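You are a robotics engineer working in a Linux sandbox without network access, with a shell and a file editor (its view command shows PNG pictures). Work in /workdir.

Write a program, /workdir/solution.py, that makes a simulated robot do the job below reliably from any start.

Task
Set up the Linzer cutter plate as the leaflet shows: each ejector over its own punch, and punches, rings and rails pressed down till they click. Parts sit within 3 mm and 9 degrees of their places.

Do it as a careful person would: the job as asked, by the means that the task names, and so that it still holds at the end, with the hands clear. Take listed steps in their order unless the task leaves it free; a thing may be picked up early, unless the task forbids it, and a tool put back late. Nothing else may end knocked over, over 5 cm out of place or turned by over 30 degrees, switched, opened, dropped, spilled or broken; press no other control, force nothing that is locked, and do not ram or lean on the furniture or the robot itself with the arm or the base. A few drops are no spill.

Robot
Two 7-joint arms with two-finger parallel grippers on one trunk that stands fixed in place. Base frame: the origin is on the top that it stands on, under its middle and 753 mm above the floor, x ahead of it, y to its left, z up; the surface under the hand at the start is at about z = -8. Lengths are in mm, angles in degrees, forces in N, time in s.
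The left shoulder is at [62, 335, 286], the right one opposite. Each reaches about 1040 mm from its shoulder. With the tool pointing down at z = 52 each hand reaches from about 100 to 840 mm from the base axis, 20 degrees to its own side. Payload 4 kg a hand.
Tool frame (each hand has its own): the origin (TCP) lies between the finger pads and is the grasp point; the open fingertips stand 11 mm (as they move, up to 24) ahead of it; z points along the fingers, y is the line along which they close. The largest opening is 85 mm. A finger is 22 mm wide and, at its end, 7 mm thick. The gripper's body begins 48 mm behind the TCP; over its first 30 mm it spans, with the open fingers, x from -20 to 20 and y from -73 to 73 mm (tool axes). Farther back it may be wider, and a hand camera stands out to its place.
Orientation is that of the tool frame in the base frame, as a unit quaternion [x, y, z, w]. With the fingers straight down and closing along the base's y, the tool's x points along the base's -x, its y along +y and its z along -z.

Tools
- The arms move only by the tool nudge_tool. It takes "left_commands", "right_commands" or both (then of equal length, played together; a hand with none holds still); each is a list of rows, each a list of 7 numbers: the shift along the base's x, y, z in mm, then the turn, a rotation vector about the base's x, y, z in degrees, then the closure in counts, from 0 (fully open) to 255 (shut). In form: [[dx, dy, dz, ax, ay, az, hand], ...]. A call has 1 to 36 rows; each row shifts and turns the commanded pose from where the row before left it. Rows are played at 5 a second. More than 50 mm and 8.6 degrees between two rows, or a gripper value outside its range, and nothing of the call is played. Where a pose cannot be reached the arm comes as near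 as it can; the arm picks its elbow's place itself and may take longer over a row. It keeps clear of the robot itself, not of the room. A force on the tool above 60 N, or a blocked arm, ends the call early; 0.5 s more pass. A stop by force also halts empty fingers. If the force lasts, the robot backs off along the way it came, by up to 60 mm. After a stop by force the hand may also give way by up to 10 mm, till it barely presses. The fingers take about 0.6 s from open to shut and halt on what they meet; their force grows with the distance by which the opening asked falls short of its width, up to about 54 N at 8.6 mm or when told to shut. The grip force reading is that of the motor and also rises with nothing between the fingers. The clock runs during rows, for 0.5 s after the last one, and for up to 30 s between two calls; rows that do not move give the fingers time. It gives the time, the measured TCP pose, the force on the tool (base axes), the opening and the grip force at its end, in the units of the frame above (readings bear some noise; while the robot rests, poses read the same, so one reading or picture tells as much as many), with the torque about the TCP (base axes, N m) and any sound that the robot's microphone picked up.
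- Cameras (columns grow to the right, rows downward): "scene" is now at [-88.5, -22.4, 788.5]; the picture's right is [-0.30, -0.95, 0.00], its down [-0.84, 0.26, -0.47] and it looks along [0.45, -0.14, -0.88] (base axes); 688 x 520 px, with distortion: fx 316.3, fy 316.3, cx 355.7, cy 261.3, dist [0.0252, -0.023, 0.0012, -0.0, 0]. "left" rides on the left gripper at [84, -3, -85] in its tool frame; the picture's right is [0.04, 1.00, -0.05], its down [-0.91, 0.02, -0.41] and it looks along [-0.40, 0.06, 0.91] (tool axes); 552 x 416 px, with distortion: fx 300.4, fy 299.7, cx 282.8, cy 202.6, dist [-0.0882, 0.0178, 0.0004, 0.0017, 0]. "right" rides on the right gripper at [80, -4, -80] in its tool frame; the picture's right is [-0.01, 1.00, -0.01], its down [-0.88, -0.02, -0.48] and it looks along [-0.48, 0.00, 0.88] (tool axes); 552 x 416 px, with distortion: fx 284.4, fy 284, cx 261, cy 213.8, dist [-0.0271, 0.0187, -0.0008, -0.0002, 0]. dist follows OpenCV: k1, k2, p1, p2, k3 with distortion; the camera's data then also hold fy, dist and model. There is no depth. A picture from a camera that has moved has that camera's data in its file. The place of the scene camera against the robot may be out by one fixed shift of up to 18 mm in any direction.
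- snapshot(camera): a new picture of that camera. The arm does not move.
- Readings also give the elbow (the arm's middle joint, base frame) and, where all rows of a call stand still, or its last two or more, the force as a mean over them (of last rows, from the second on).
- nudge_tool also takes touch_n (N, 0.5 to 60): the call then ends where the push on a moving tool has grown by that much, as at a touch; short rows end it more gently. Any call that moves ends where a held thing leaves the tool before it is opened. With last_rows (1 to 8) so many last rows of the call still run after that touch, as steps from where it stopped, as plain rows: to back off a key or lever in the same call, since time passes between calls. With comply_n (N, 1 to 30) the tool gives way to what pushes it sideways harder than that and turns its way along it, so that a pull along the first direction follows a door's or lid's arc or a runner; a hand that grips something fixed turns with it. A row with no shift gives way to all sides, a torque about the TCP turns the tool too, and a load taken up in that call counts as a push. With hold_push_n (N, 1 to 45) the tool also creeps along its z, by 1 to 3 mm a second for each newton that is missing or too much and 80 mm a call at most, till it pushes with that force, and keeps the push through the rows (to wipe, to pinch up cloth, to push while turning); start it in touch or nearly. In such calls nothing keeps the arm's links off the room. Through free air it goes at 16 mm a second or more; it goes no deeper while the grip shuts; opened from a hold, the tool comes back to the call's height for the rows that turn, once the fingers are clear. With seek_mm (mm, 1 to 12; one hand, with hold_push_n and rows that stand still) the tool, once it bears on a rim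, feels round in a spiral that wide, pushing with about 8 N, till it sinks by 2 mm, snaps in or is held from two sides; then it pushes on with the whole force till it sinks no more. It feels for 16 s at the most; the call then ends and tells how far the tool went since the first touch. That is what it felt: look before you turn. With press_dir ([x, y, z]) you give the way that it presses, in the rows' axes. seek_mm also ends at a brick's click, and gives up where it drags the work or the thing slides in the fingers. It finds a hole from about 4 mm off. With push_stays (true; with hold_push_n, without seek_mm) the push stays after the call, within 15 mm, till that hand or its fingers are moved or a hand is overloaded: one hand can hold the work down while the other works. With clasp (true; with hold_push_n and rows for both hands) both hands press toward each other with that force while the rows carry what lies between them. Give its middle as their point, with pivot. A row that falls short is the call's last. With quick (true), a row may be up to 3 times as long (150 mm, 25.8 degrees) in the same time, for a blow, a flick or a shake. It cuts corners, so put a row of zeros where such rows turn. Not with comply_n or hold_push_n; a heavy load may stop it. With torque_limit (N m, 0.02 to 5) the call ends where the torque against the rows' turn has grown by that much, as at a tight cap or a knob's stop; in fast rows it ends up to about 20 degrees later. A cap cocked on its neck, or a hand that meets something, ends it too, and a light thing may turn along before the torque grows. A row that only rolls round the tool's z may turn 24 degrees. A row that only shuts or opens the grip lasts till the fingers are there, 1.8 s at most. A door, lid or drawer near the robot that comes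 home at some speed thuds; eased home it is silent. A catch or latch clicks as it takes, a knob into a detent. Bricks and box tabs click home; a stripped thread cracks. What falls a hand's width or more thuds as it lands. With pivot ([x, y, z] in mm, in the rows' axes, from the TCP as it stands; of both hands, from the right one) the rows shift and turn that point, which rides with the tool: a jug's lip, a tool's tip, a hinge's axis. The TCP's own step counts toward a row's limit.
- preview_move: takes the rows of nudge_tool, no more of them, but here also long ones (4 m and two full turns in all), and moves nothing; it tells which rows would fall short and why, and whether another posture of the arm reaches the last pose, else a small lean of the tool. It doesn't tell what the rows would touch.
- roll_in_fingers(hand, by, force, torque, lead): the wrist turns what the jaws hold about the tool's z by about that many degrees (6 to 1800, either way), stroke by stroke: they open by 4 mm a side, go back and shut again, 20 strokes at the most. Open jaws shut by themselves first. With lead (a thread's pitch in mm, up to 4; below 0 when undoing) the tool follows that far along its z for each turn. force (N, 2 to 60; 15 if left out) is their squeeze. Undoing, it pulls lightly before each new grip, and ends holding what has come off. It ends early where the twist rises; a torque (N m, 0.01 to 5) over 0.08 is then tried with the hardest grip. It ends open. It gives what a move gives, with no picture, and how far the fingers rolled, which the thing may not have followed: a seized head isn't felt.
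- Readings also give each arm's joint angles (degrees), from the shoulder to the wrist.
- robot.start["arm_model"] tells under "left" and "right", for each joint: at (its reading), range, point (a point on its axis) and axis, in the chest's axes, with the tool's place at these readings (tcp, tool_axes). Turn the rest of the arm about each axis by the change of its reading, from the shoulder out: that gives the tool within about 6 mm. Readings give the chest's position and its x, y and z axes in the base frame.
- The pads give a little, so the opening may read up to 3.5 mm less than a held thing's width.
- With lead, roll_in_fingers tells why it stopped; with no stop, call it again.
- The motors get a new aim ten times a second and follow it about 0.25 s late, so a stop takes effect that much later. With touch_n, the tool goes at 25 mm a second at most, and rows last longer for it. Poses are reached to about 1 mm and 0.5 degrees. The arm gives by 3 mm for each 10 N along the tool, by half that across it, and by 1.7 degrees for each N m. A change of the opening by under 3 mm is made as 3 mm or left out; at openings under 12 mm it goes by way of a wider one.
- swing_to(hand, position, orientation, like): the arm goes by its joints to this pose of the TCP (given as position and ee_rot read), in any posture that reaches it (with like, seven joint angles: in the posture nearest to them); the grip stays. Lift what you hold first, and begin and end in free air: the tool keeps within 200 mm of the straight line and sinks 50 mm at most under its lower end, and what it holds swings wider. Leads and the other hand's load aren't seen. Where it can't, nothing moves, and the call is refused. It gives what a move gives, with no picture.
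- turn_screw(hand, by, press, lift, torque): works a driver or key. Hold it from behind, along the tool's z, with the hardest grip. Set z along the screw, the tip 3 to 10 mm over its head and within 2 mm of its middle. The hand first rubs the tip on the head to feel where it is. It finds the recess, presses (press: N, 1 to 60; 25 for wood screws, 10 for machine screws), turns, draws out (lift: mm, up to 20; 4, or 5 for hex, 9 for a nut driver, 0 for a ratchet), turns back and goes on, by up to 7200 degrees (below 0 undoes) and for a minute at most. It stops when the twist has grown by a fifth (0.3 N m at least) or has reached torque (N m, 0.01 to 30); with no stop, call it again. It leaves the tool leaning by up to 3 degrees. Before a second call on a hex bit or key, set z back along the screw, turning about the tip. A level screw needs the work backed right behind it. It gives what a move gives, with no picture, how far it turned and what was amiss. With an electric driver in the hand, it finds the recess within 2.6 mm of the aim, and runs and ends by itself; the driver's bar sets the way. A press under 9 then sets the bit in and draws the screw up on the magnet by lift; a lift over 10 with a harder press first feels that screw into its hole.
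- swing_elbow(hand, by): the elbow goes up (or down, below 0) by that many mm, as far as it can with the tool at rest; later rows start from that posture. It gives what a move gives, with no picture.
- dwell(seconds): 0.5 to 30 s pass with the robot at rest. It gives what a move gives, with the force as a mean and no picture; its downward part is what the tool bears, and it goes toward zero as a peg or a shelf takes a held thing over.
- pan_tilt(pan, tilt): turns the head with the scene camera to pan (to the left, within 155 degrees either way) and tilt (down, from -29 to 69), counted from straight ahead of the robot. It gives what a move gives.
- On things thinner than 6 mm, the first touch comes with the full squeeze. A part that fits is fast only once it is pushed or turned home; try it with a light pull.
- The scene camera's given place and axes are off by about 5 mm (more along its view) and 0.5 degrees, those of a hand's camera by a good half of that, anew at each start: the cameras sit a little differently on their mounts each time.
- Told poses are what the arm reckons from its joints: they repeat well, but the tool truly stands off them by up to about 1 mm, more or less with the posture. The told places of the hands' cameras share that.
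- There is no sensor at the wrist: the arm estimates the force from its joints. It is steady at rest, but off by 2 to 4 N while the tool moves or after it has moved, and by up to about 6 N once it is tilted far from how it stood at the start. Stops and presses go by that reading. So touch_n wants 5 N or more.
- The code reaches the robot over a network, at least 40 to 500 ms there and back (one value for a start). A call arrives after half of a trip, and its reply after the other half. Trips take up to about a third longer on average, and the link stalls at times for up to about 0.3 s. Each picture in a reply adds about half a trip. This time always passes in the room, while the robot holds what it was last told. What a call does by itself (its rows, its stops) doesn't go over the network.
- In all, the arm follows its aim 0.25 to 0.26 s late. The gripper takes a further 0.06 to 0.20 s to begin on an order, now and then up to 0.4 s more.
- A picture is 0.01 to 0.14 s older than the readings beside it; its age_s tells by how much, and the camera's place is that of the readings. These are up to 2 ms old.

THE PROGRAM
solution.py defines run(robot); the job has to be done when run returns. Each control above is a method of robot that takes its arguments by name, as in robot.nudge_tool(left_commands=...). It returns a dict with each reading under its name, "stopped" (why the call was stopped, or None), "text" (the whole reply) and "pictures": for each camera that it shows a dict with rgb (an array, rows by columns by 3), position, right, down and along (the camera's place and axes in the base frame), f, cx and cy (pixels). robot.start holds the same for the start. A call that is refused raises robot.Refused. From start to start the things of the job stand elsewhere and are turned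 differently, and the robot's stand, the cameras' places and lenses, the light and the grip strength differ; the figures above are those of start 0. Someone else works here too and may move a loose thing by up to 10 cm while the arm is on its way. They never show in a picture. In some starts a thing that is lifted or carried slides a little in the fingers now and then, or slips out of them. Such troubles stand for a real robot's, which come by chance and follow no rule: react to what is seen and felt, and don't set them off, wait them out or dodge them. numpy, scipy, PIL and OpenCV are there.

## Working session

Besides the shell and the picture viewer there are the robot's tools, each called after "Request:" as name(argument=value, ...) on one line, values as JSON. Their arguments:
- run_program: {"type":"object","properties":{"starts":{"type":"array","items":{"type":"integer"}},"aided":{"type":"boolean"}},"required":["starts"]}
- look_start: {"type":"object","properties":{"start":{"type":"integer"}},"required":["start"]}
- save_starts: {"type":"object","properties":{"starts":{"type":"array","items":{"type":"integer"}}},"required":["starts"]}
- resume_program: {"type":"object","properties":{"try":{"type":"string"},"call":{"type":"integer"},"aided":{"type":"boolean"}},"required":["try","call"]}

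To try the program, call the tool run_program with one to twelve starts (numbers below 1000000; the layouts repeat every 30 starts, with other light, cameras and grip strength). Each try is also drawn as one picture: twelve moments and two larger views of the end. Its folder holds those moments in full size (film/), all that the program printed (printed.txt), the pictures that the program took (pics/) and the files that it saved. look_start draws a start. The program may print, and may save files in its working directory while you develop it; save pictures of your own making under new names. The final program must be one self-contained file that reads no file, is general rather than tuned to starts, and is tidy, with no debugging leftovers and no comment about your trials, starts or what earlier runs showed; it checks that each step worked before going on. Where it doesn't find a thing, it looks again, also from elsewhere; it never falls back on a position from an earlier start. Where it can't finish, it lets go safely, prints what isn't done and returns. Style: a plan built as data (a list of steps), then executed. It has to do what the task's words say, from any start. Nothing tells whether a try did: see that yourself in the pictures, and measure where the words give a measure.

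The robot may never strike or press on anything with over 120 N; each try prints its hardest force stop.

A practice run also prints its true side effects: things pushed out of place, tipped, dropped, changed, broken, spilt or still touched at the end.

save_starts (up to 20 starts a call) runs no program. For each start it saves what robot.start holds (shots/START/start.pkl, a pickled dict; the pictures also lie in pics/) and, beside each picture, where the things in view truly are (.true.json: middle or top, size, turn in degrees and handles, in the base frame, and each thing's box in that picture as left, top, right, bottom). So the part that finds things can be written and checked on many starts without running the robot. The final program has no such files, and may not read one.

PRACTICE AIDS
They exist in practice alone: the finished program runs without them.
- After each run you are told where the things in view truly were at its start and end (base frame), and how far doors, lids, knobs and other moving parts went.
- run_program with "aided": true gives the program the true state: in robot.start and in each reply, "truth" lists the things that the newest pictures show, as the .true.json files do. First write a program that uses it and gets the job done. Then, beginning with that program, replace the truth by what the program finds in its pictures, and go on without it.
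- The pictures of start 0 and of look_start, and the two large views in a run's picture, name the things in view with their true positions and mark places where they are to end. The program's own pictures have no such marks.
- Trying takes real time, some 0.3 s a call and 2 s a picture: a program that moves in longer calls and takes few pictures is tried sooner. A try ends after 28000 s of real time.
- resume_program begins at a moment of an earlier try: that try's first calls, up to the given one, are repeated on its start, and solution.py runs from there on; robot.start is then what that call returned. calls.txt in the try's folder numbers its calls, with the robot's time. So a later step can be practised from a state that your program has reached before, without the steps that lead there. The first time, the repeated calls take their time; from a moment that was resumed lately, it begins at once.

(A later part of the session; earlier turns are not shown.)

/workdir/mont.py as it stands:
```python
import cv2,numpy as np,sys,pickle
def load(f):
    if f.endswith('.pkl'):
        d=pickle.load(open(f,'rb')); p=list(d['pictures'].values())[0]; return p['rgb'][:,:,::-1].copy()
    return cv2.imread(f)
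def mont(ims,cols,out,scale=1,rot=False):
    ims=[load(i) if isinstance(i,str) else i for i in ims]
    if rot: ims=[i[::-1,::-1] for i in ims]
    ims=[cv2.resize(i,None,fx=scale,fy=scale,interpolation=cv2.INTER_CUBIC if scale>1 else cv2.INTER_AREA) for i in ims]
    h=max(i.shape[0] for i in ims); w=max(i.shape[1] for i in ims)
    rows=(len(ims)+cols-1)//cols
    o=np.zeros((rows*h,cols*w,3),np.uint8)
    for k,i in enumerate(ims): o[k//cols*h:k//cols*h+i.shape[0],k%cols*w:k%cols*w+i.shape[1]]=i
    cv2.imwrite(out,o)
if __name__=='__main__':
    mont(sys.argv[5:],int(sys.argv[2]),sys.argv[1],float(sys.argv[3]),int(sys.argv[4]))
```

View /workdir/v/final026.png

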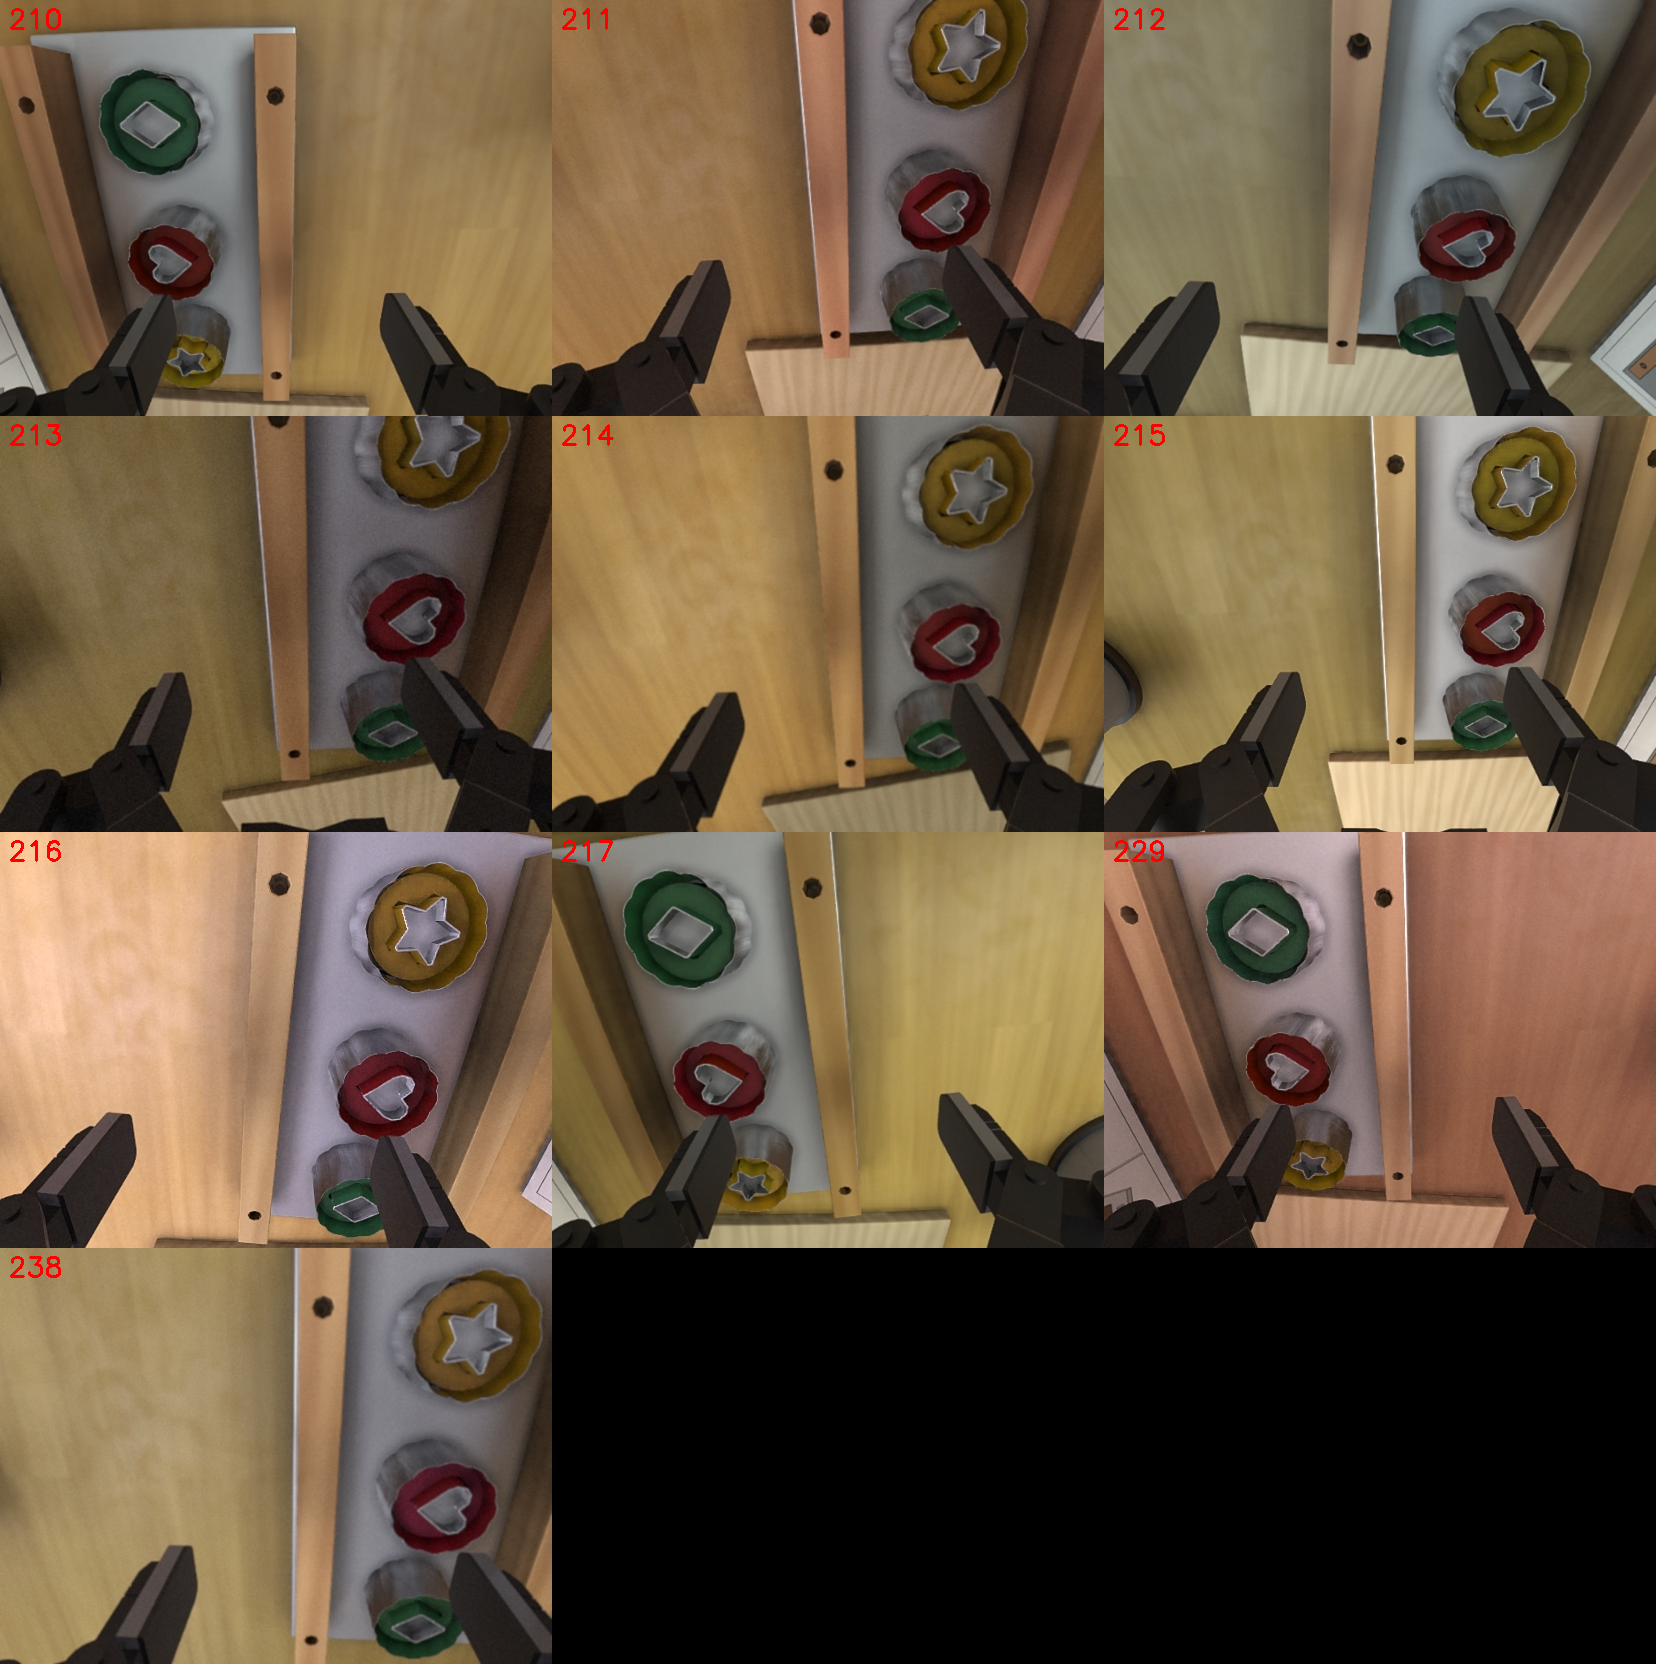

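Request:
run_program(starts=[308,339,370,401,432,463,494,525,556,587])

```text
start 308: the program ran to its end; ended at 1171 s after 781 calls; force stops 0; side effects: none; picture: runs/027_start308/film.png
truly, at the start (base frame, mm): star ejector middle [250.0, 150.0, 7.0], turned 59.0 degrees; heart ejector middle [270.0, 1.0, 20.0], turned -75.0 degrees; diamond ejector middle [328.0, -35.0, 20.0], turned 44.0 degrees; star punch middle [184.0, 46.0, 14.0], turned 73.0 degrees; fluted ring middle [252.0, -525.0, 27.0], turned -132.0 degrees; heart punch middle [235.0, -253.0, 11.0], turned -88.0 degrees; fluted ring middle [203.0, -503.0, 27.0], turned -74.0 degrees; diamond punch middle [405.0, -98.0, 23.0], turned -71.0 degrees; roller rail middle [350.0, -581.0, 27.0], turned 102.0 degrees; roller rail middle [454.0, -647.0, 21.0], turned 65.0 degrees; punch board middle [340.0, -10.0, 6.0], turned -91.0 degrees; ring board middle [322.0, -575.0, 6.0], turned -86.0 degrees; cutter plate middle [333.0, -285.0, 13.0], turned -91.0 degrees; cutter plate leaflet middle [590.0, -307.0, 122.0], turned -88.0 degrees; green towel middle [265.0, -868.0, 26.0], its own corners [[302.0, -827.0, 3.0], [160.0, -908.0, 27.0], [286.0, -810.0, 1.0], [412.0, -848.0, 5.0]], 16% lying open
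truly, at the end (base frame, mm): star ejector middle [335.0, -213.0, 26.0], turned -19.0 degrees; heart ejector middle [334.0, -286.0, 26.0], turned -91.0 degrees; diamond ejector middle [332.0, -358.0, 26.0], turned 88.0 degrees; star punch middle [335.0, -212.0, 28.0], turned -19.0 degrees; fluted ring middle [335.0, -213.0, 28.0], turned -151.0 degrees; heart punch middle [333.0, -285.0, 28.0], turned -90.0 degrees; fluted ring middle [333.0, -285.0, 28.0], turned -91.0 degrees; diamond punch middle [332.0, -358.0, 28.0], turned -90.0 degrees; fluted ring middle [332.0, -358.0, 28.0], turned -151.0 degrees; roller rail middle [276.0, -284.0, 28.0], turned -91.0 degrees; roller rail middle [390.0, -287.0, 28.0], turned -92.0 degrees; ring board middle [322.0, -575.0, 6.0], turned -86.0 degrees; green towel middle [265.0, -868.0, 26.0], its own corners [[302.0, -827.0, 3.0], [160.0, -908.0, 27.0], [286.0, -810.0, 1.0], [412.0, -848.0, 5.0]], 16% lying open; punch board middle [340.0, -10.0, 6.0], turned -91.0 degrees
Trying again: the star punch is not where it was.
Trying again: the ring does not click there.
Trying again: the ring does not click there.
The cutter plate is set up.

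start 339: the program ran to its end; ended at 906 s after 552 calls; force stops 0; side effects: none; picture: runs/027_start339/film.png
truly, at the start (base frame, mm): star ejector middle [354.0, 218.0, 11.0], turned 172.0 degrees; heart ejector middle [201.0, 237.0, -1.0], turned -112.0 degrees; diamond ejector middle [412.0, 343.0, 11.0], turned -49.0 degrees; star punch middle [495.0, 378.0, 18.0], turned -66.0 degrees; fluted ring middle [243.0, -191.0, 18.0], turned -168.0 degrees; heart punch middle [281.0, 169.0, 4.0], turned 152.0 degrees; fluted ring middle [176.0, -69.0, 7.0], turned 29.0 degrees; diamond punch middle [499.0, 316.0, 14.0], turned 97.0 degrees; fluted ring middle [174.0, -175.0, 7.0], turned -92.0 degrees; roller rail middle [295.0, -269.0, 18.0], turned 66.0 degrees; roller rail middle [389.0, -374.0, 13.0], turned -140.0 degrees; cutter plate leaflet middle [595.0, -52.0, 118.0], turned -98.0 degrees; punch board middle [389.0, 293.0, -3.0], turned -104.0 degrees; cutter plate middle [341.0, 2.0, 6.0], turned -97.0 degrees; ring board middle [302.0, -278.0, -3.0], turned -107.0 degrees
truly, at the end (base frame, mm): star ejector middle [350.0, 78.0, 19.0], turned 120.0 degrees; heart ejector middle [342.0, 2.0, 19.0], turned -97.0 degrees; diamond ejector middle [332.0, -75.0, 19.0], turned -97.0 degrees; star punch middle [350.0, 77.0, 21.0], turned -169.0 degrees; fluted ring middle [350.0, 78.0, 21.0], turned 173.0 degrees; heart punch middle [341.0, 2.0, 21.0], turned -98.0 degrees; fluted ring middle [341.0, 2.0, 21.0], turned 23.0 degrees; diamond punch middle [332.0, -74.0, 21.0], turned 83.0 degrees; fluted ring middle [332.0, -74.0, 21.0], turned -67.0 degrees; roller rail middle [281.0, 9.0, 21.0], turned 83.0 degrees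; roller rail middle [400.0, -5.0, 21.0], turned 83.0 degrees; green towel middle [216.0, -571.0, 18.0], its own corners [[257.0, -535.0, -5.0], [107.0, -601.0, 19.0], [243.0, -516.0, -7.0], [364.0, -566.0, -4.0]], 16% lying open; punch board middle [389.0, 293.0, -3.0], turned -104.0 degrees
The cutter plate is set up.

start 370: the program ran to its end; ended at 1379 s after 987 calls; force stops 0; side effects: none; picture: runs/027_start370/film.png
truly, at the start (base frame, mm): star ejector middle [268.0, 301.0, 19.0], turned 110.0 degrees; heart ejector middle [217.0, 476.0, 14.0], turned -176.0 degrees; diamond ejector middle [395.0, 338.0, 19.0], turned 59.0 degrees; star punch middle [486.0, 446.0, 26.0], turned 119.0 degrees; fluted ring middle [250.0, -141.0, 26.0], turned -132.0 degrees; heart punch middle [306.0, 498.0, 23.0], turned 48.0 degrees; fluted ring middle [449.0, -290.0, 26.0], turned 167.0 degrees; diamond punch middle [480.0, 478.0, 22.0], turned 68.0 degrees; fluted ring middle [204.0, -362.0, 26.0], turned -142.0 degrees; roller rail middle [347.0, -197.0, 21.0], turned -109.0 degrees; roller rail middle [212.0, -66.0, 18.0], turned 70.0 degrees; ring board middle [322.0, -240.0, 6.0], turned -94.0 degrees; cutter plate middle [387.0, 49.0, 14.0], turned -82.0 degrees; cutter plate leaflet middle [625.0, 42.0, 125.0], turned -95.0 degrees; punch board middle [361.0, 372.0, 6.0], turned -93.0 degrees; green towel middle [268.0, -533.0, 26.0], its own corners [[306.0, -494.0, 3.0], [161.0, -568.0, 27.0], [291.0, -476.0, 1.0], [415.0, -520.0, 5.0]], 16% lying open
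truly, at the end (base frame, mm): star ejector middle [376.0, 123.0, 27.0], turned 62.0 degrees; heart ejector middle [387.0, 49.0, 27.0], turned -83.0 degrees; diamond ejector middle [397.0, -25.0, 27.0], turned 98.0 degrees; star punch middle [377.0, 125.0, 29.0], turned -11.0 degrees; fluted ring middle [250.0, -141.0, 26.0], turned -132.0 degrees; heart punch middle [386.0, 49.0, 29.0], turned -83.0 degrees; fluted ring middle [546.0, -77.0, 14.0], turned 91.0 degrees; diamond punch middle [397.0, -25.0, 29.0], turned -80.0 degrees; fluted ring middle [204.0, -362.0, 26.0], turned -142.0 degrees; roller rail middle [347.0, -197.0, 21.0], turned -109.0 degrees; roller rail middle [212.0, -66.0, 18.0], turned 70.0 degrees; punch board middle [363.0, 375.0, 6.0], turned -94.0 degrees; green towel middle [268.0, -533.0, 26.0], its own corners [[306.0, -494.0, 3.0], [161.0, -568.0, 27.0], [291.0, -476.0, 1.0], [415.0, -520.0, 5.0]], 16% lying open; cutter plate leaflet middle [629.0, 223.0, 125.0], turned -103.0 degrees
Trying again: the heart punch slipped out.
Trying again: the heart ejector slipped out.
Trying again: the ring slipped out.
Trying again: the ring is nowhere to be seen.
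Trying again: the ring is nowhere to be seen.
Trying again: the ring is nowhere to be seen.
Trying again: the ring is nowhere to be seen.
Trying again: the ring is nowhere to be seen.
Trying again: the ring is nowhere to be seen.
Trying again: the ring is nowhere to be seen.
Trying again: the ring is nowhere to be seen.
Trying again: the ring is nowhere to be seen.
Trying again: the ring is nowhere to be seen.
Trying again: the ring is nowhere to be seen.
Trying again: the ring is nowhere to be seen.
Trying again: the ring is nowhere to be seen.
Trying again: the ring is nowhere to be seen.
Trying again: the ring is nowhere to be seen.
Not done: ring round an ejector.
Not done: ring round an ejector.
Not done: ring round an ejector.
Not done: rail on a pair of pins.
Not done: rail on a pair of pins.

start 401: the program ran to its end; ended at 1207 s after 633 calls; force stops 0; side effects: none; picture: runs/027_start401/film.png
truly, at the start (base frame, mm): star ejector middle [242.0, 254.0, 13.0], turned -47.0 degrees; heart ejector middle [203.0, 373.0, 13.0], turned 5.0 degrees; diamond ejector middle [274.0, 359.0, 13.0], turned 42.0 degrees; star punch middle [161.0, 241.0, 8.0], turned -82.0 degrees; fluted ring middle [245.0, -185.0, 19.0], turned 129.0 degrees; fluted ring middle [197.0, -337.0, 8.0], turned -91.0 degrees; diamond punch middle [187.0, 172.0, 4.0], turned 94.0 degrees; fluted ring middle [323.0, -376.0, 15.0], turned -145.0 degrees; roller rail middle [328.0, -215.0, 14.0], turned 78.0 degrees; roller rail middle [438.0, -78.0, 13.0], turned -92.0 degrees; cutter plate leaflet middle [567.0, 72.0, 133.0], turned -86.0 degrees; ring board middle [343.0, -229.0, 0.0], turned -81.0 degrees; cutter plate middle [324.0, 54.0, 7.0],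 turned -86.0 degrees; punch board middle [304.0, 328.0, 0.0], turned -86.0 degrees; green towel middle [312.0, -532.0, 20.0], its own corners [[344.0, -489.0, -2.0], [210.0, -582.0, 21.0], [327.0, -473.0, -4.0], [456.0, -498.0, -1.0]], 16% lying open
truly, at the end (base frame, mm): star ejector middle [319.0, 128.0, 19.0], turned -86.0 degrees; heart ejector middle [324.0, 59.0, 19.0], turned -86.0 degrees; diamond ejector middle [329.0, -10.0, 19.0], turned 94.0 degrees; star punch middle [320.0, 129.0, 21.0], turned -86.0 degrees; fluted ring middle [319.0, 129.0, 21.0], turned 124.0 degrees; heart punch middle [324.0, 59.0, 21.0], turned -87.0 degrees; fluted ring middle [324.0, 59.0, 21.0], turned -176.0 degrees; diamond punch middle [329.0, -10.0, 21.0], turned 93.0 degrees; fluted ring middle [329.0, -10.0, 21.0], turned -116.0 degrees; roller rail middle [270.0, 55.0, 21.0], turned -86.0 degrees; roller rail middle [379.0, 63.0, 21.0], turned 94.0 degrees; green towel middle [312.0, -532.0, 20.0], its own corners [[344.0, -489.0, -2.0], [210.0, -582.0, 21.0], [327.0, -473.0, -4.0], [456.0, -498.0, -1.0]], 16% lying open; punch board middle [304.0, 328.0, 0.0], turned -86.0 degrees
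Trying again: the diamond punch is not where it was.
Trying again: the ring does not click there.
The cutter plate is set up.

start 432: the program ran to its end; ended at 921 s after 621 calls; force stops 0; side effects: none; picture: runs/027_start432/film.png
truly, at the start (base frame, mm): star ejector middle [366.0, 258.0, 10.0], turned 14.0 degrees; heart ejector middle [194.0, 329.0, 10.0], turned -14.0 degrees; diamond ejector middle [218.0, 238.0, 10.0], turned -50.0 degrees; star punch middle [239.0, -68.0, 6.0], turned 98.0 degrees; fluted ring middle [289.0, -247.0, 17.0], turned -72.0 degrees; heart punch middle [167.0, 169.0, 3.0], turned -77.0 degrees; fluted ring middle [226.0, -170.0, 12.0], turned -20.0 degrees; diamond punch middle [373.0, 413.0, 2.0], turned -49.0 degrees; fluted ring middle [189.0, -242.0, 6.0], turned -78.0 degrees; roller rail middle [370.0, -290.0, 17.0], turned 80.0 degrees; roller rail middle [452.0, -310.0, 17.0], turned 97.0 degrees; cutter plate leaflet middle [594.0, 19.0, 122.0], turned -84.0 degrees; cutter plate middle [392.0, -26.0, 6.0], turned -87.0 degrees; ring board middle [359.0, -312.0, -3.0], turned -88.0 degrees; punch board middle [322.0, 251.0, -3.0], turned -90.0 degrees; green towel middle [336.0, -613.0, 18.0], its own corners [[368.0, -569.0, -5.0], [235.0, -665.0, 19.0], [350.0, -553.0, -7.0], [479.0, -576.0, -3.0]], 16% lying open
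truly, at the end (base frame, mm): star ejector middle [389.0, 48.0, 18.0], turned -14.0 degrees; heart ejector middle [393.0, -25.0, 18.0], turned -86.0 degrees; diamond ejector middle [397.0, -99.0, 18.0], turned -85.0 degrees; star punch middle [388.0, 48.0, 20.0], turned 57.0 degrees; fluted ring middle [389.0, 48.0, 20.0], turned -117.0 degrees; heart punch middle [392.0, -25.0, 20.0], turned -87.0 degrees; fluted ring middle [393.0, -25.0, 20.0], turned -87.0 degrees; diamond punch middle [397.0, -99.0, 20.0], turned -87.0 degrees; fluted ring middle [397.0, -99.0, 20.0], turned -87.0 degrees; roller rail middle [450.0, -22.0, 20.0], turned 93.0 degrees; roller rail middle [335.0, -29.0, 20.0], turned 93.0 degrees; green towel middle [336.0, -613.0, 18.0], its own corners [[368.0, -569.0, -5.0], [235.0, -665.0, 19.0], [350.0, -553.0, -7.0], [479.0, -576.0, -3.0]], 16% lying open; punch board middle [322.0, 251.0, -3.0], turned -90.0 degrees
Trying again: the star punch has moved.
Trying again: the star punch slipped out.
The cutter plate is set up.

start 463: the program ran to its end; ended at 795 s after 544 calls; force stops 0; side effects: none; picture: runs/027_start463/film.png
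truly, at the start (base frame, mm): star ejector middle [236.0, 119.0, 4.0], turned -83.0 degrees; heart ejector middle [411.0, 490.0, 16.0], turned 178.0 degrees; diamond ejector middle [344.0, 335.0, 16.0], turned -34.0 degrees; star punch middle [357.0, 247.0, 23.0], turned 74.0 degrees; fluted ring middle [253.0, -195.0, 23.0], turned -153.0 degrees; heart punch middle [433.0, 339.0, 20.0], turned -29.0 degrees; fluted ring middle [459.0, -25.0, 11.0], turned -97.0 degrees; diamond punch middle [201.0, 444.0, 19.0], turned -159.0 degrees; fluted ring middle [220.0, -306.0, 23.0], turned 7.0 degrees; roller rail middle [326.0, -246.0, 23.0], turned 86.0 degrees; roller rail middle [427.0, -250.0, 23.0], turned 87.0 degrees; cutter plate leaflet middle [605.0, 97.0, 122.0], turned -90.0 degrees; cutter plate middle [348.0, 85.0, 11.0], turned -89.0 degrees; ring board middle [338.0, -247.0, 2.0], turned -87.0 degrees; green towel middle [303.0, -500.0, 23.0], its own corners [[338.0, -458.0, 0.0], [199.0, -544.0, 24.0], [322.0, -441.0, -2.0], [449.0, -474.0, 1.0]], 16% lying open; punch board middle [331.0, 368.0, 2.0], turned -85.0 degrees
truly, at the end (base frame, mm): star ejector middle [347.0, 159.0, 23.0], turned -161.0 degrees; heart ejector middle [349.0, 85.0, 23.0], turned -89.0 degrees; diamond ejector middle [350.0, 10.0, 23.0], turned -90.0 degrees; star punch middle [348.0, 160.0, 25.0], turned -17.0 degrees; fluted ring middle [347.0, 160.0, 25.0], turned -119.0 degrees; heart punch middle [348.0, 85.0, 25.0], turned -89.0 degrees; fluted ring middle [348.0, 85.0, 25.0], turned -119.0 degrees; diamond punch middle [350.0, 10.0, 25.0], turned -90.0 degrees; fluted ring middle [350.0, 10.0, 25.0], turned -89.0 degrees; roller rail middle [290.0, 84.0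, 25.0], turned 91.0 degrees; roller rail middle [407.0, 86.0, 25.0], turned 91.0 degrees; green towel middle [303.0, -500.0, 23.0], its own corners [[338.0, -458.0, 0.0], [199.0, -544.0, 24.0], [322.0, -441.0, -2.0], [449.0, -474.0, 1.0]], 16% lying open; punch board middle [331.0, 368.0, 2.0], turned -85.0 degrees
The cutter plate is set up.

start 494: the program ran to its end; ended at 1042 s after 719 calls; force stops 0; side effects: none; picture: runs/027_start494/film.png
truly, at the start (base frame, mm): star ejector middle [169.0, 357.0, 7.0], turned 15.0 degrees; heart ejector middle [333.0, 243.0, 18.0], turned 128.0 degrees; diamond ejector middle [438.0, 270.0, 18.0], turned -148.0 degrees; star punch middle [217.0, 214.0, 26.0], turned -30.0 degrees; fluted ring middle [247.0, -259.0, 26.0], turned -66.0 degrees; heart punch middle [423.0, 392.0, 11.0], turned 169.0 degrees; fluted ring middle [209.0, -315.0, 26.0], turned -41.0 degrees; diamond punch middle [188.0, 99.0, 10.0], turned 89.0 degrees; fluted ring middle [220.0, -106.0, 14.0], turned 180.0 degrees; roller rail middle [323.0, -331.0, 26.0], turned -79.0 degrees; roller rail middle [205.0, -449.0, 20.0], turned 41.0 degrees; cutter plate leaflet middle [571.0, -77.0, 138.0], turned -91.0 degrees; cutter plate middle [341.0, -53.0, 14.0], turned -94.0 degrees; ring board middle [312.0, -344.0, 5.0], turned -85.0 degrees; punch board middle [316.0, 252.0, 5.0], turned -93.0 degrees; green towel middle [265.0, -632.0, 25.0], its own corners [[301.0, -592.0, 3.0], [159.0, -673.0, 27.0], [285.0, -574.0, 1.0], [411.0, -611.0, 4.0]], 16% lying open
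truly, at the end (base frame, mm): star ejector middle [347.0, 24.0, 27.0], turned 50.0 degrees; heart ejector middle [342.0, -53.0, 27.0], turned -94.0 degrees; diamond ejector middle [336.0, -131.0, 27.0], turned 86.0 degrees; star punch middle [348.0, 24.0, 29.0], turned -94.0 degrees; fluted ring middle [347.0, 24.0, 29.0], turned -94.0 degrees; heart punch middle [341.0, -53.0, 29.0], turned -94.0 degrees; fluted ring middle [341.0, -53.0, 29.0], turned -64.0 degrees; diamond punch middle [335.0, -131.0, 29.0], turned -94.0 degrees; fluted ring middle [335.0, -131.0, 29.0], turned -4.0 degrees; roller rail middle [402.0, -58.0, 29.0], turned -94.0 degrees; roller rail middle [280.0, -49.0, 29.0], turned -94.0 degrees; green towel middle [265.0, -632.0, 25.0], its own corners [[301.0, -592.0, 3.0], [159.0, -673.0, 27.0], [285.0, -574.0, 1.0], [411.0, -611.0, 4.0]], 16% lying open; punch board middle [316.0, 252.0, 5.0], turned -93.0 degrees; ring board middle [312.0, -344.0, 5.0], turned -85.0 degrees
Trying again: the ring does not click there.
Trying again: the ring does not click there.
The cutter plate is set up.

start 525: the program ran to its end; ended at 992 s after 627 calls; force stops 0; side effects: none; picture: runs/027_start525/film.png
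truly, at the start (base frame, mm): star ejector middle [264.0, 213.0, 18.0], turned 28.0 degrees; heart ejector middle [411.0, 380.0, 18.0], turned 11.0 degrees; diamond ejector middle [336.0, 302.0, 18.0], turned -141.0 degrees; star punch middle [392.0, 296.0, 26.0], turned 143.0 degrees; fluted ring middle [319.0, -242.0, 26.0], turned 94.0 degrees; heart punch middle [352.0, 154.0, 23.0], turned -3.0 degrees; fluted ring middle [199.0, -232.0, 20.0], turned -106.0 degrees; diamond punch middle [193.0, 217.0, 21.0], turned -20.0 degrees; fluted ring middle [513.0, -343.0, 21.0], turned -24.0 degrees; roller rail middle [360.0, -340.0, 26.0], turned 53.0 degrees; roller rail middle [250.0, -380.0, 20.0], turned 58.0 degrees; cutter plate leaflet middle [591.0, 8.0, 135.0], turned -81.0 degrees; ring board middle [362.0, -340.0, 4.0], turned -87.0 degrees; cutter plate middle [342.0, -30.0, 13.0], turned -83.0 degrees; green towel middle [357.0, -616.0, 24.0], its own corners [[387.0, -571.0, 2.0], [258.0, -671.0, 26.0], [369.0, -556.0, 0.0], [499.0, -576.0, 3.0]], 16% lying open; punch board middle [288.0, 267.0, 4.0], turned -85.0 degrees
truly, at the end (base frame, mm): star ejector middle [332.0, 46.0, 26.0], turned -84.0 degrees; heart ejector middle [340.0, -30.0, 26.0], turned -84.0 degrees; diamond ejector middle [350.0, -105.0, 26.0], turned -84.0 degrees; star punch middle [330.0, 47.0, 28.0], turned 60.0 degrees; fluted ring middle [331.0, 46.0, 28.0], turned 36.0 degrees; heart punch middle [340.0, -29.0, 28.0], turned -83.0 degrees; fluted ring middle [340.0, -29.0, 28.0], turned -50.0 degrees; diamond punch middle [349.0, -105.0, 28.0], turned -85.0 degrees; fluted ring middle [349.0, -105.0, 28.0], turned -144.0 degrees; roller rail middle [281.0, -36.0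, 28.0], turned 96.0 degrees; roller rail middle [399.0, -23.0, 28.0], turned -83.0 degrees; green towel middle [357.0, -616.0, 24.0], its own corners [[387.0, -571.0, 2.0], [258.0, -671.0, 26.0], [369.0, -556.0, 0.0], [499.0, -576.0, 3.0]], 16% lying open; punch board middle [289.0, 267.0, 4.0], turned -85.0 degrees; ring board middle [362.0, -340.0, 4.0], turned -87.0 degrees
Trying again: the ring does not click there.
The cutter plate is set up.

start 556: the program ran to its end; ended at 1044 s after 655 calls; force stops 0; side effects: none; picture: runs/027_start556/film.png
truly, at the start (base frame, mm): star ejector middle [355.0, 363.0, 13.0], turned 96.0 degrees; heart ejector middle [448.0, 497.0, 0.0], turned 121.0 degrees; diamond ejector middle [276.0, 252.0, 13.0], turned -138.0 degrees; star punch middle [262.0, 345.0, 20.0], turned -42.0 degrees; fluted ring middle [286.0, -180.0, 20.0], turned -174.0 degrees; heart punch middle [354.0, 291.0, 17.0], turned -62.0 degrees; fluted ring middle [206.0, -21.0, 8.0], turned -57.0 degrees; diamond punch middle [315.0, 497.0, 3.0], turned -163.0 degrees; fluted ring middle [173.0, -384.0, 8.0], turned 21.0 degrees; roller rail middle [335.0, -257.0, 14.0], turned -95.0 degrees; roller rail middle [459.0, -328.0, 11.0], turned 60.0 degrees; ring board middle [326.0, -265.0, -2.0], turned -112.0 degrees; cutter plate leaflet middle [604.0, 80.0, 129.0], turned -93.0 degrees; cutter plate middle [353.0, 60.0, 7.0], turned -91.0 degrees; punch board middle [359.0, 335.0, -2.0], turned -91.0 degrees; green towel middle [287.0, -523.0, 18.0], its own corners [[323.0, -482.0, -4.0], [181.0, -563.0, 20.0], [308.0, -465.0, -6.0], [433.0, -502.0, -3.0]], 16% lying open
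truly, at the end (base frame, mm): star ejector middle [355.0, 139.0, 20.0], turned -20.0 degrees; heart ejector middle [353.0, 60.0, 20.0], turned -91.0 degrees; diamond ejector middle [352.0, -19.0, 20.0], turned -92.0 degrees; star punch middle [355.0, 137.0, 22.0], turned -164.0 degrees; fluted ring middle [355.0, 138.0, 22.0], turned 119.0 degrees; heart punch middle [353.0, 60.0, 22.0], turned -90.0 degrees; fluted ring middle [353.0, 60.0, 22.0], turned 119.0 degrees; diamond punch middle [352.0, -18.0, 22.0], turned -91.0 degrees; fluted ring middle [352.0, -18.0, 22.0], turned -91.0 degrees; roller rail middle [415.0, 59.0, 22.0], turned 89.0 degrees; roller rail middle [292.0, 61.0, 22.0], turned -91.0 degrees; green towel middle [287.0, -523.0, 18.0], its own corners [[323.0, -482.0, -4.0], [181.0, -563.0, 20.0], [308.0, -465.0, -6.0], [433.0, -502.0, -3.0]], 16% lying open; punch board middle [359.0, 335.0, -2.0], turned -91.0 degrees
Trying again: the star punch is not where it was.
Trying again: the ring does not click there.
The cutter plate is set up.

start 587: the program ran to its end; ended at 1223 s after 802 calls; force stops 0; side effects: none; picture: runs/027_start587/film.png
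truly, at the start (base frame, mm): star ejector middle [167.0, 386.0, 11.0], turned -78.0 degrees; heart ejector middle [453.0, 401.0, 16.0], turned -131.0 degrees; diamond ejector middle [341.0, 338.0, 16.0], turned -51.0 degrees; star punch middle [374.0, 220.0, 23.0], turned -104.0 degrees; fluted ring middle [314.0, -162.0, 23.0], turned -180.0 degrees; heart punch middle [214.0, -82.0, 8.0], turned -12.0 degrees; fluted ring middle [247.0, -15.0, 11.0], turned 19.0 degrees; diamond punch middle [260.0, 477.0, 11.0], turned 95.0 degrees; fluted ring middle [314.0, -435.0, 11.0], turned -1.0 degrees; roller rail middle [402.0, -249.0, 18.0], turned 79.0 degrees; roller rail middle [459.0, -357.0, 18.0], turned 77.0 degrees; cutter plate leaflet middle [616.0, 19.0, 134.0], turned -89.0 degrees; ring board middle [377.0, -259.0, 3.0], turned -89.0 degrees; cutter plate middle [373.0, 16.0, 11.0], turned -89.0 degrees; punch board middle [323.0, 314.0, 3.0], turned -87.0 degrees
truly, at the end (base frame, mm): star ejector middle [167.0, 386.0, 11.0], turned -78.0 degrees; heart ejector middle [453.0, 401.0, 16.0], turned -131.0 degrees; diamond ejector middle [341.0, 338.0, 16.0], turned -51.0 degrees; star punch middle [371.0, 90.0, 25.0], turned 127.0 degrees; fluted ring middle [314.0, -162.0, 23.0], turned -180.0 degrees; heart punch middle [372.0, 16.0, 25.0], turned 90.0 degrees; fluted ring middle [247.0, -15.0, 11.0], turned 19.0 degrees; diamond punch middle [260.0, 477.0, 11.0], turned 95.0 degrees; fluted ring middle [314.0, -435.0, 11.0], turned -1.0 degrees; roller rail middle [402.0, -249.0, 18.0], turned 79.0 degrees; roller rail middle [459.0, -357.0, 18.0], turned 77.0 degrees; green towel middle [326.0, -568.0, 23.0], its own corners [[361.0, -527.0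, 1.0], [222.0, -612.0, 24.0], [345.0, -510.0, -1.0], [472.0, -543.0, 2.0]], 16% lying open; punch board middle [323.0, 314.0, 3.0], turned -87.0 degrees
Trying again: the heart punch slipped out.
Trying again: the heart punch does not click there.
Trying again: the heart punch does not click there.
Trying again: the heart punch does not stand in its seat.
Trying again: the heart punch does not click there.
Trying again: the heart punch does not click there.
Trying again: the heart punch does not click there.
Trying again: the heart punch does not click there.
Trying again: the heart punch does not click there.
Trying again: the heart punch has moved.
Trying again: the heart punch does not click there.
Trying again: the heart punch does not click there.
Trying again: the heart punch does not click there.
Trying again: the heart punch does not click there.
Not done: heart punch in its pocket.
Not done: diamond punch in its pocket.
Not done: star ejector over its punch.
Not done: heart ejector over its punch.
Not done: diamond ejector over its punch.
Not done: ring round an ejector.
Not done: ring round an ejector.
Not done: ring round an ejector.
Not done: rail on a pair of pins.
Not done: rail on a pair of pins.
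```

View /workdir/runs/027_start370/film.png

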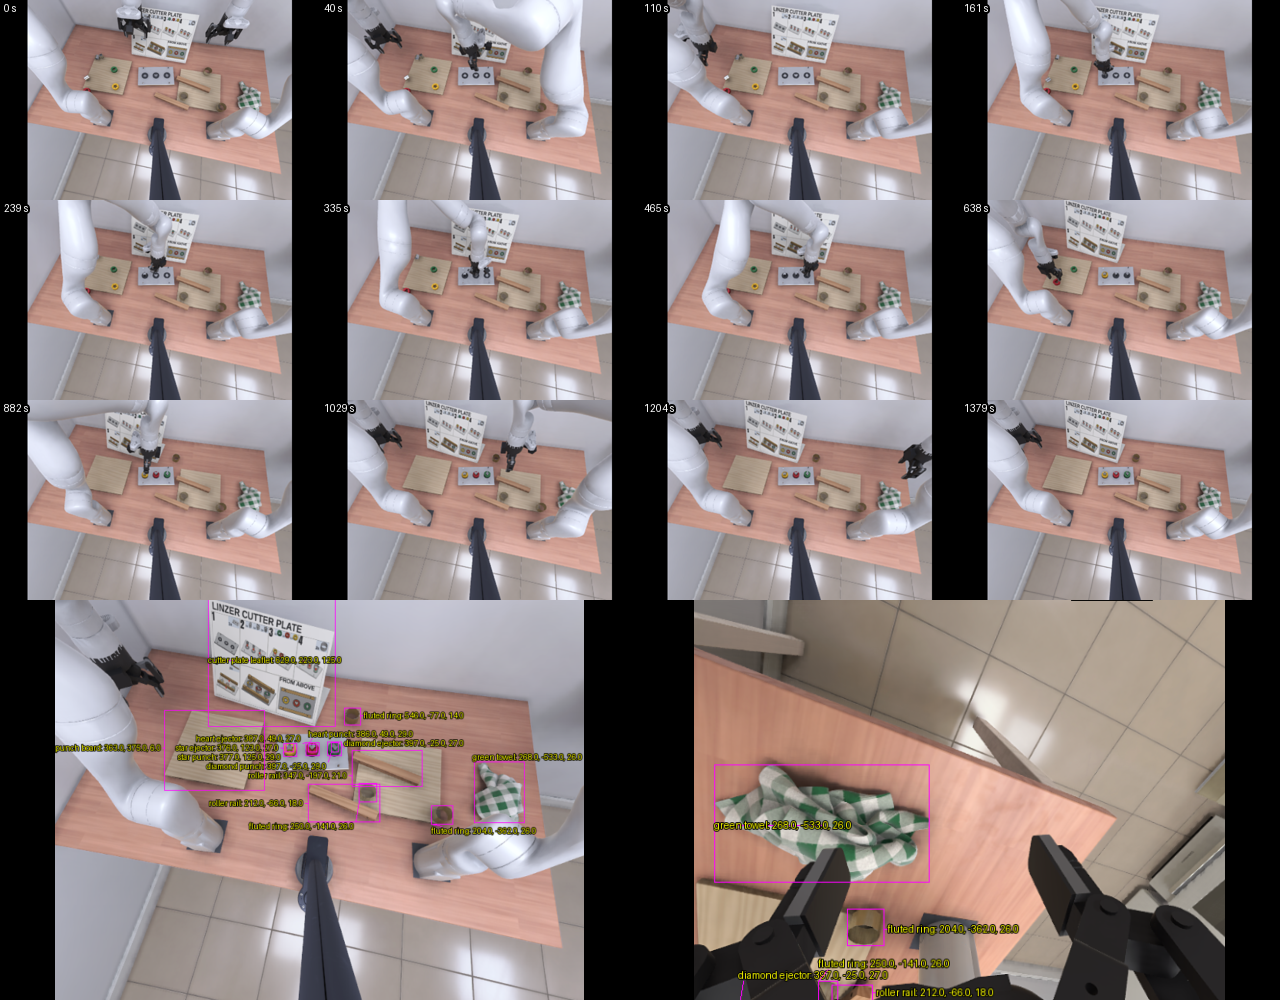

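```bash
cd /workdir && ls runs/027_start587/pics/*.png | wc -l; ls runs/027_start587/pics/*.png | sed 's/.*\///' | tr '\n' ' '; echo; ls runs/027_start370/pics/*.png | sed 's/.*\///' | tr '\n' ' '; cat dev.py | cut -c1-260; cat runs/027_start587/pics/$(ls runs/027_start587/pics | grep json | tail -1)
```

```text
133
000_left.png 000_right.png 000_scene.png 001_scene.png 007_right.png 011_right.png 015_right.png 018_right.png 022_right.png 025_right.png 029_right.png 035_left.png 038_left.png 042_left.png 045_left.png 049_left.png 052_left.png 056_left.png 060_left.png 064_left.png 067_left.png 079_left.png 087_left.png 092_left.png 112_right.png 116_right.png 119_right.png 128_right.png 138_right.png 142_right.png 145_right.png 159_right.png 172_left.png 175_left.png 179_left.png 194_left.png 197_left.png 201_left.png 204_left.png 207_left.png 211_left.png 219_left.png 227_left.png 231_left.png 234_left.png 237_left.png 264_right.png 268_right.png 271_right.png 283_right.png 291_right.png 295_right.png 298_right.png 301_right.png 325_left.png 328_left.png 331_left.png 340_left.png 343_left.png 347_left.png 350_left.png 353_left.png 356_left.png 360_left.png 363_left.png 368_right.png 371_right.png 375_right.png 384_right.png 391_right.png 395_right.png 418_right.png 421_right.png 425_right.png 433_right.png 437_right.png 441_right.png 444_right.png 448_right.png 470_left.png 474_left.png 477_left.png 487_left.png 494_left.png 498_left.png 501_left.png 505_left.png 525_left.png 528_left.png 531_left.png 543_left.png 550_left.png 554_left.png 577_right.png 580_right.png 583_right.png 591_right.png 598_right.png 603_right.png 625_left.png 628_left.png 631_left.png 635_left.png 638_left.png 641_left.png 647_right.png 650_right.png 653_right.png 662_right.png 670_right.png 674_right.png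 694_right.png 697_right.png 700_right.png 709_right.png 716_right.png 720_right.png 723_right.png 726_right.png 752_left.png 755_left.png 758_left.png 766_left.png 773_left.png 777_left.png 804_right.png 807_right.png 810_right.png 818_right.png 825_right.png 830_right.png 833_right.png 836_right.png 
000_left.png 000_right.png 000_scene.png 001_scene.png 007_right.png 013_right.png 023_right.png 026_right.png 030_right.png 033_right.png 036_right.png 043_left.png 046_left.png 050_left.png 053_left.png 056_left.png 060_left.png 063_left.png 067_left.png 071_left.png 074_left.png 084_left.png 092_left.png 096_left.png 1002_right.png 1008_left.png 1011_left.png 1014_left.png 1017_left.png 1020_left.png 1028_right.png 1031_right.png 1034_right.png 1037_right.png 1040_right.png 117_left.png 120_left.png 124_left.png 136_left.png 146_left.png 150_left.png 153_left.png 167_left.png 171_left.png 174_left.png 178_left.png 181_left.png 184_left.png 194_left.png 204_left.png 207_left.png 210_left.png 221_left.png 229_left.png 233_left.png 252_left.png 256_left.png 259_left.png 272_left.png 282_left.png 285_left.png 288_left.png 301_left.png 307_left.png 311_left.png 315_left.png 319_left.png 347_right.png 351_right.png 354_right.png 365_right.png 376_right.png 383_left.png 386_left.png 391_left.png 406_left.png 409_left.png 413_left.png 418_left.png 425_left.png 428_left.png 439_left.png 451_left.png 454_left.png 458_left.png 461_left.png 469_left.png 478_left.png 484_right.png 487_right.png 490_right.png 503_right.png 506_right.png 510_right.png 515_left.png 518_left.png 521_left.png 524_left.png 527_left.png 532_right.png 535_right.png 538_right.png 541_right.png 545_right.png 550_left.png 553_left.png 556_left.png 559_left.png 562_left.png 567_right.png 570_right.png 573_right.png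 576_right.png 579_right.png 585_left.png 588_left.png 591_left.png 594_left.png 597_left.png 602_right.png 605_right.png 608_right.png 611_right.png 614_right.png 620_left.png 623_left.png 626_left.png 629_left.png 632_left.png 637_right.png 640_right.png 643_right.png 646_right.png 649_right.png 654_left.png 657_left.png 660_left.png 664_left.png 667_left.png 675_right.png 678_right.png 681_right.png 684_right.png 687_right.png 692_left.png 695_left.png 698_left.png 701_left.png 704_left.png 710_right.png 713_right.png 716_right.png 719_right.png 722_right.png 727_left.png 730_left.png 733_left.png 736_left.png 739_left.png 744_right.png 747_right.png 751_right.png 754_right.png 757_right.png 762_left.png 765_left.png 768_left.png 771_left.png 774_left.png 779_right.png 782_right.png 785_right.png 788_right.png 791_right.png 797_left.png 800_left.png 803_left.png 806_left.png 809_left.png 814_right.png 817_right.png 820_right.png 823_right.png 826_right.png 831_left.png 834_left.png 837_left.png 840_left.png 843_left.png 852_right.png 855_right.png 858_right.png 861_right.png 864_right.png 869_left.png 872_left.png 875_left.png 878_left.png 881_left.png 886_right.png 889_right.png 892_right.png 895_right.png 899_right.png 904_left.png 907_left.png 910_left.png 913_left.png 916_left.png 921_right.png 924_right.png 927_right.png 930_right.png 933_right.png 938_left.png 941_left.png 944_left.png 947_left.png 950_left.png 956_right.png 959_right.png 962_right.png 965_right.png 968_right.png 973_left.png 976_left.png 979_left.png 982_left.png 985_left.png 990_right.png 993_right.png 996_right.png 999_right.png import os
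os.environ['OMP_NUM_THREADS']=os.environ['OPENBLAS_NUM_THREADS']='1'
OFFLINE=1
import pickle,glob,sys,time
for _f in sorted(glob.glob('/workdir/src/*.py')): exec(compile(open(_f).read(),_f,'exec'))
from mont import mont
np.set_printoptions(precision=2,suppress=True,linewidth=170)
def draw(view,items,centre=None,half=60,scale=4):
    im=view.rgb[:,:,::-1].copy(); im[view.free==0]=im[view.free==0]//2+np.uint8([40,0,0])
    o=np.zeros(2)
    if centre is not None:
        o=view.project(np.array(centre,float)).round()-half
        im=cv2.warpAffine(im,np.c_[np.eye(2),-o],(2*half,2*half))
    im=cv2.resize(im,None,fx=scale,fy=scale,interpolation=cv2.INTER_CUBIC)
    for k,(sh,at) in enumerate(items):
        i,px,n,l=view.edges(sh,at)
        for p in ((px-o+.5)*scale-.5).round().astype(int):
            if abs(p).max()<1e4: cv2.circle(im,(int(p[0]),int(p[1])),1 if scale>2 else 0,[(0,255,0),(255,0,255),(0,255,255),(255,255,0)][k%4],-1)
    return im
def qpose(p,q): return pose(p,Rotation.from_quat(q).as_matrix())
import json
class R: pass
def load(run,cls=None):
    L=pickle.load(open(glob.glob(f'/workdir/runs/{run}/log.pkl')[-1],'rb')); r=R(); r.start=L['start']; w=globals().get('Fitter',Planner)(r)
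    A={a.side:a for a in w.arms}
    vs=[View(v['pic'],A[v['hand']].mount,v['tool'],v['gap']) for v in L['views']]
    for v,d in zip(vs,L['views']): v.hand=d['hand']; v.tag=d['tag']
    return w,vs,L
def truth(s):
    out={}
    for f in glob.glob(f'/workdir/shots/{s}/pics/*.true.json'):
        for t in json.load(open(f))['things']: out[(t['name'],tuple(t['centre']))]=t
    return list(out.values())
def state(f):
    r=R(); w=dev_load(sorted(glob.glob('/workdir/runs/'+f))[-1],r); return w
def views_of(run):
    L=pickle.load(open(glob.glob(f'/workdir/runs/{run}/log.pkl')[-1],'rb')); M=dict(zip(('left','right'),L['mounts']))
    class Lazy:
        def __getitem__(s,k): v=L['views'][k]; return View(v['pic'],M[v['hand']],v['tool'],v['gap'])
    return Lazy(),L
{"position": [471.4, -14.4, 202.6], "right": [-0.1165, -0.9875, -0.1058], "down": [-0.7547, 0.0188, 0.6559], "along": [-0.6457, 0.1562, -0.7475], "f": 327.1, "cx": 280.1, "cy": 204.2, "fy": 328.2, "dist": [-0.0578, 0.0028, 0.0009, 0.0011, 0], "model": "radial", "age_s": 0.119}
```

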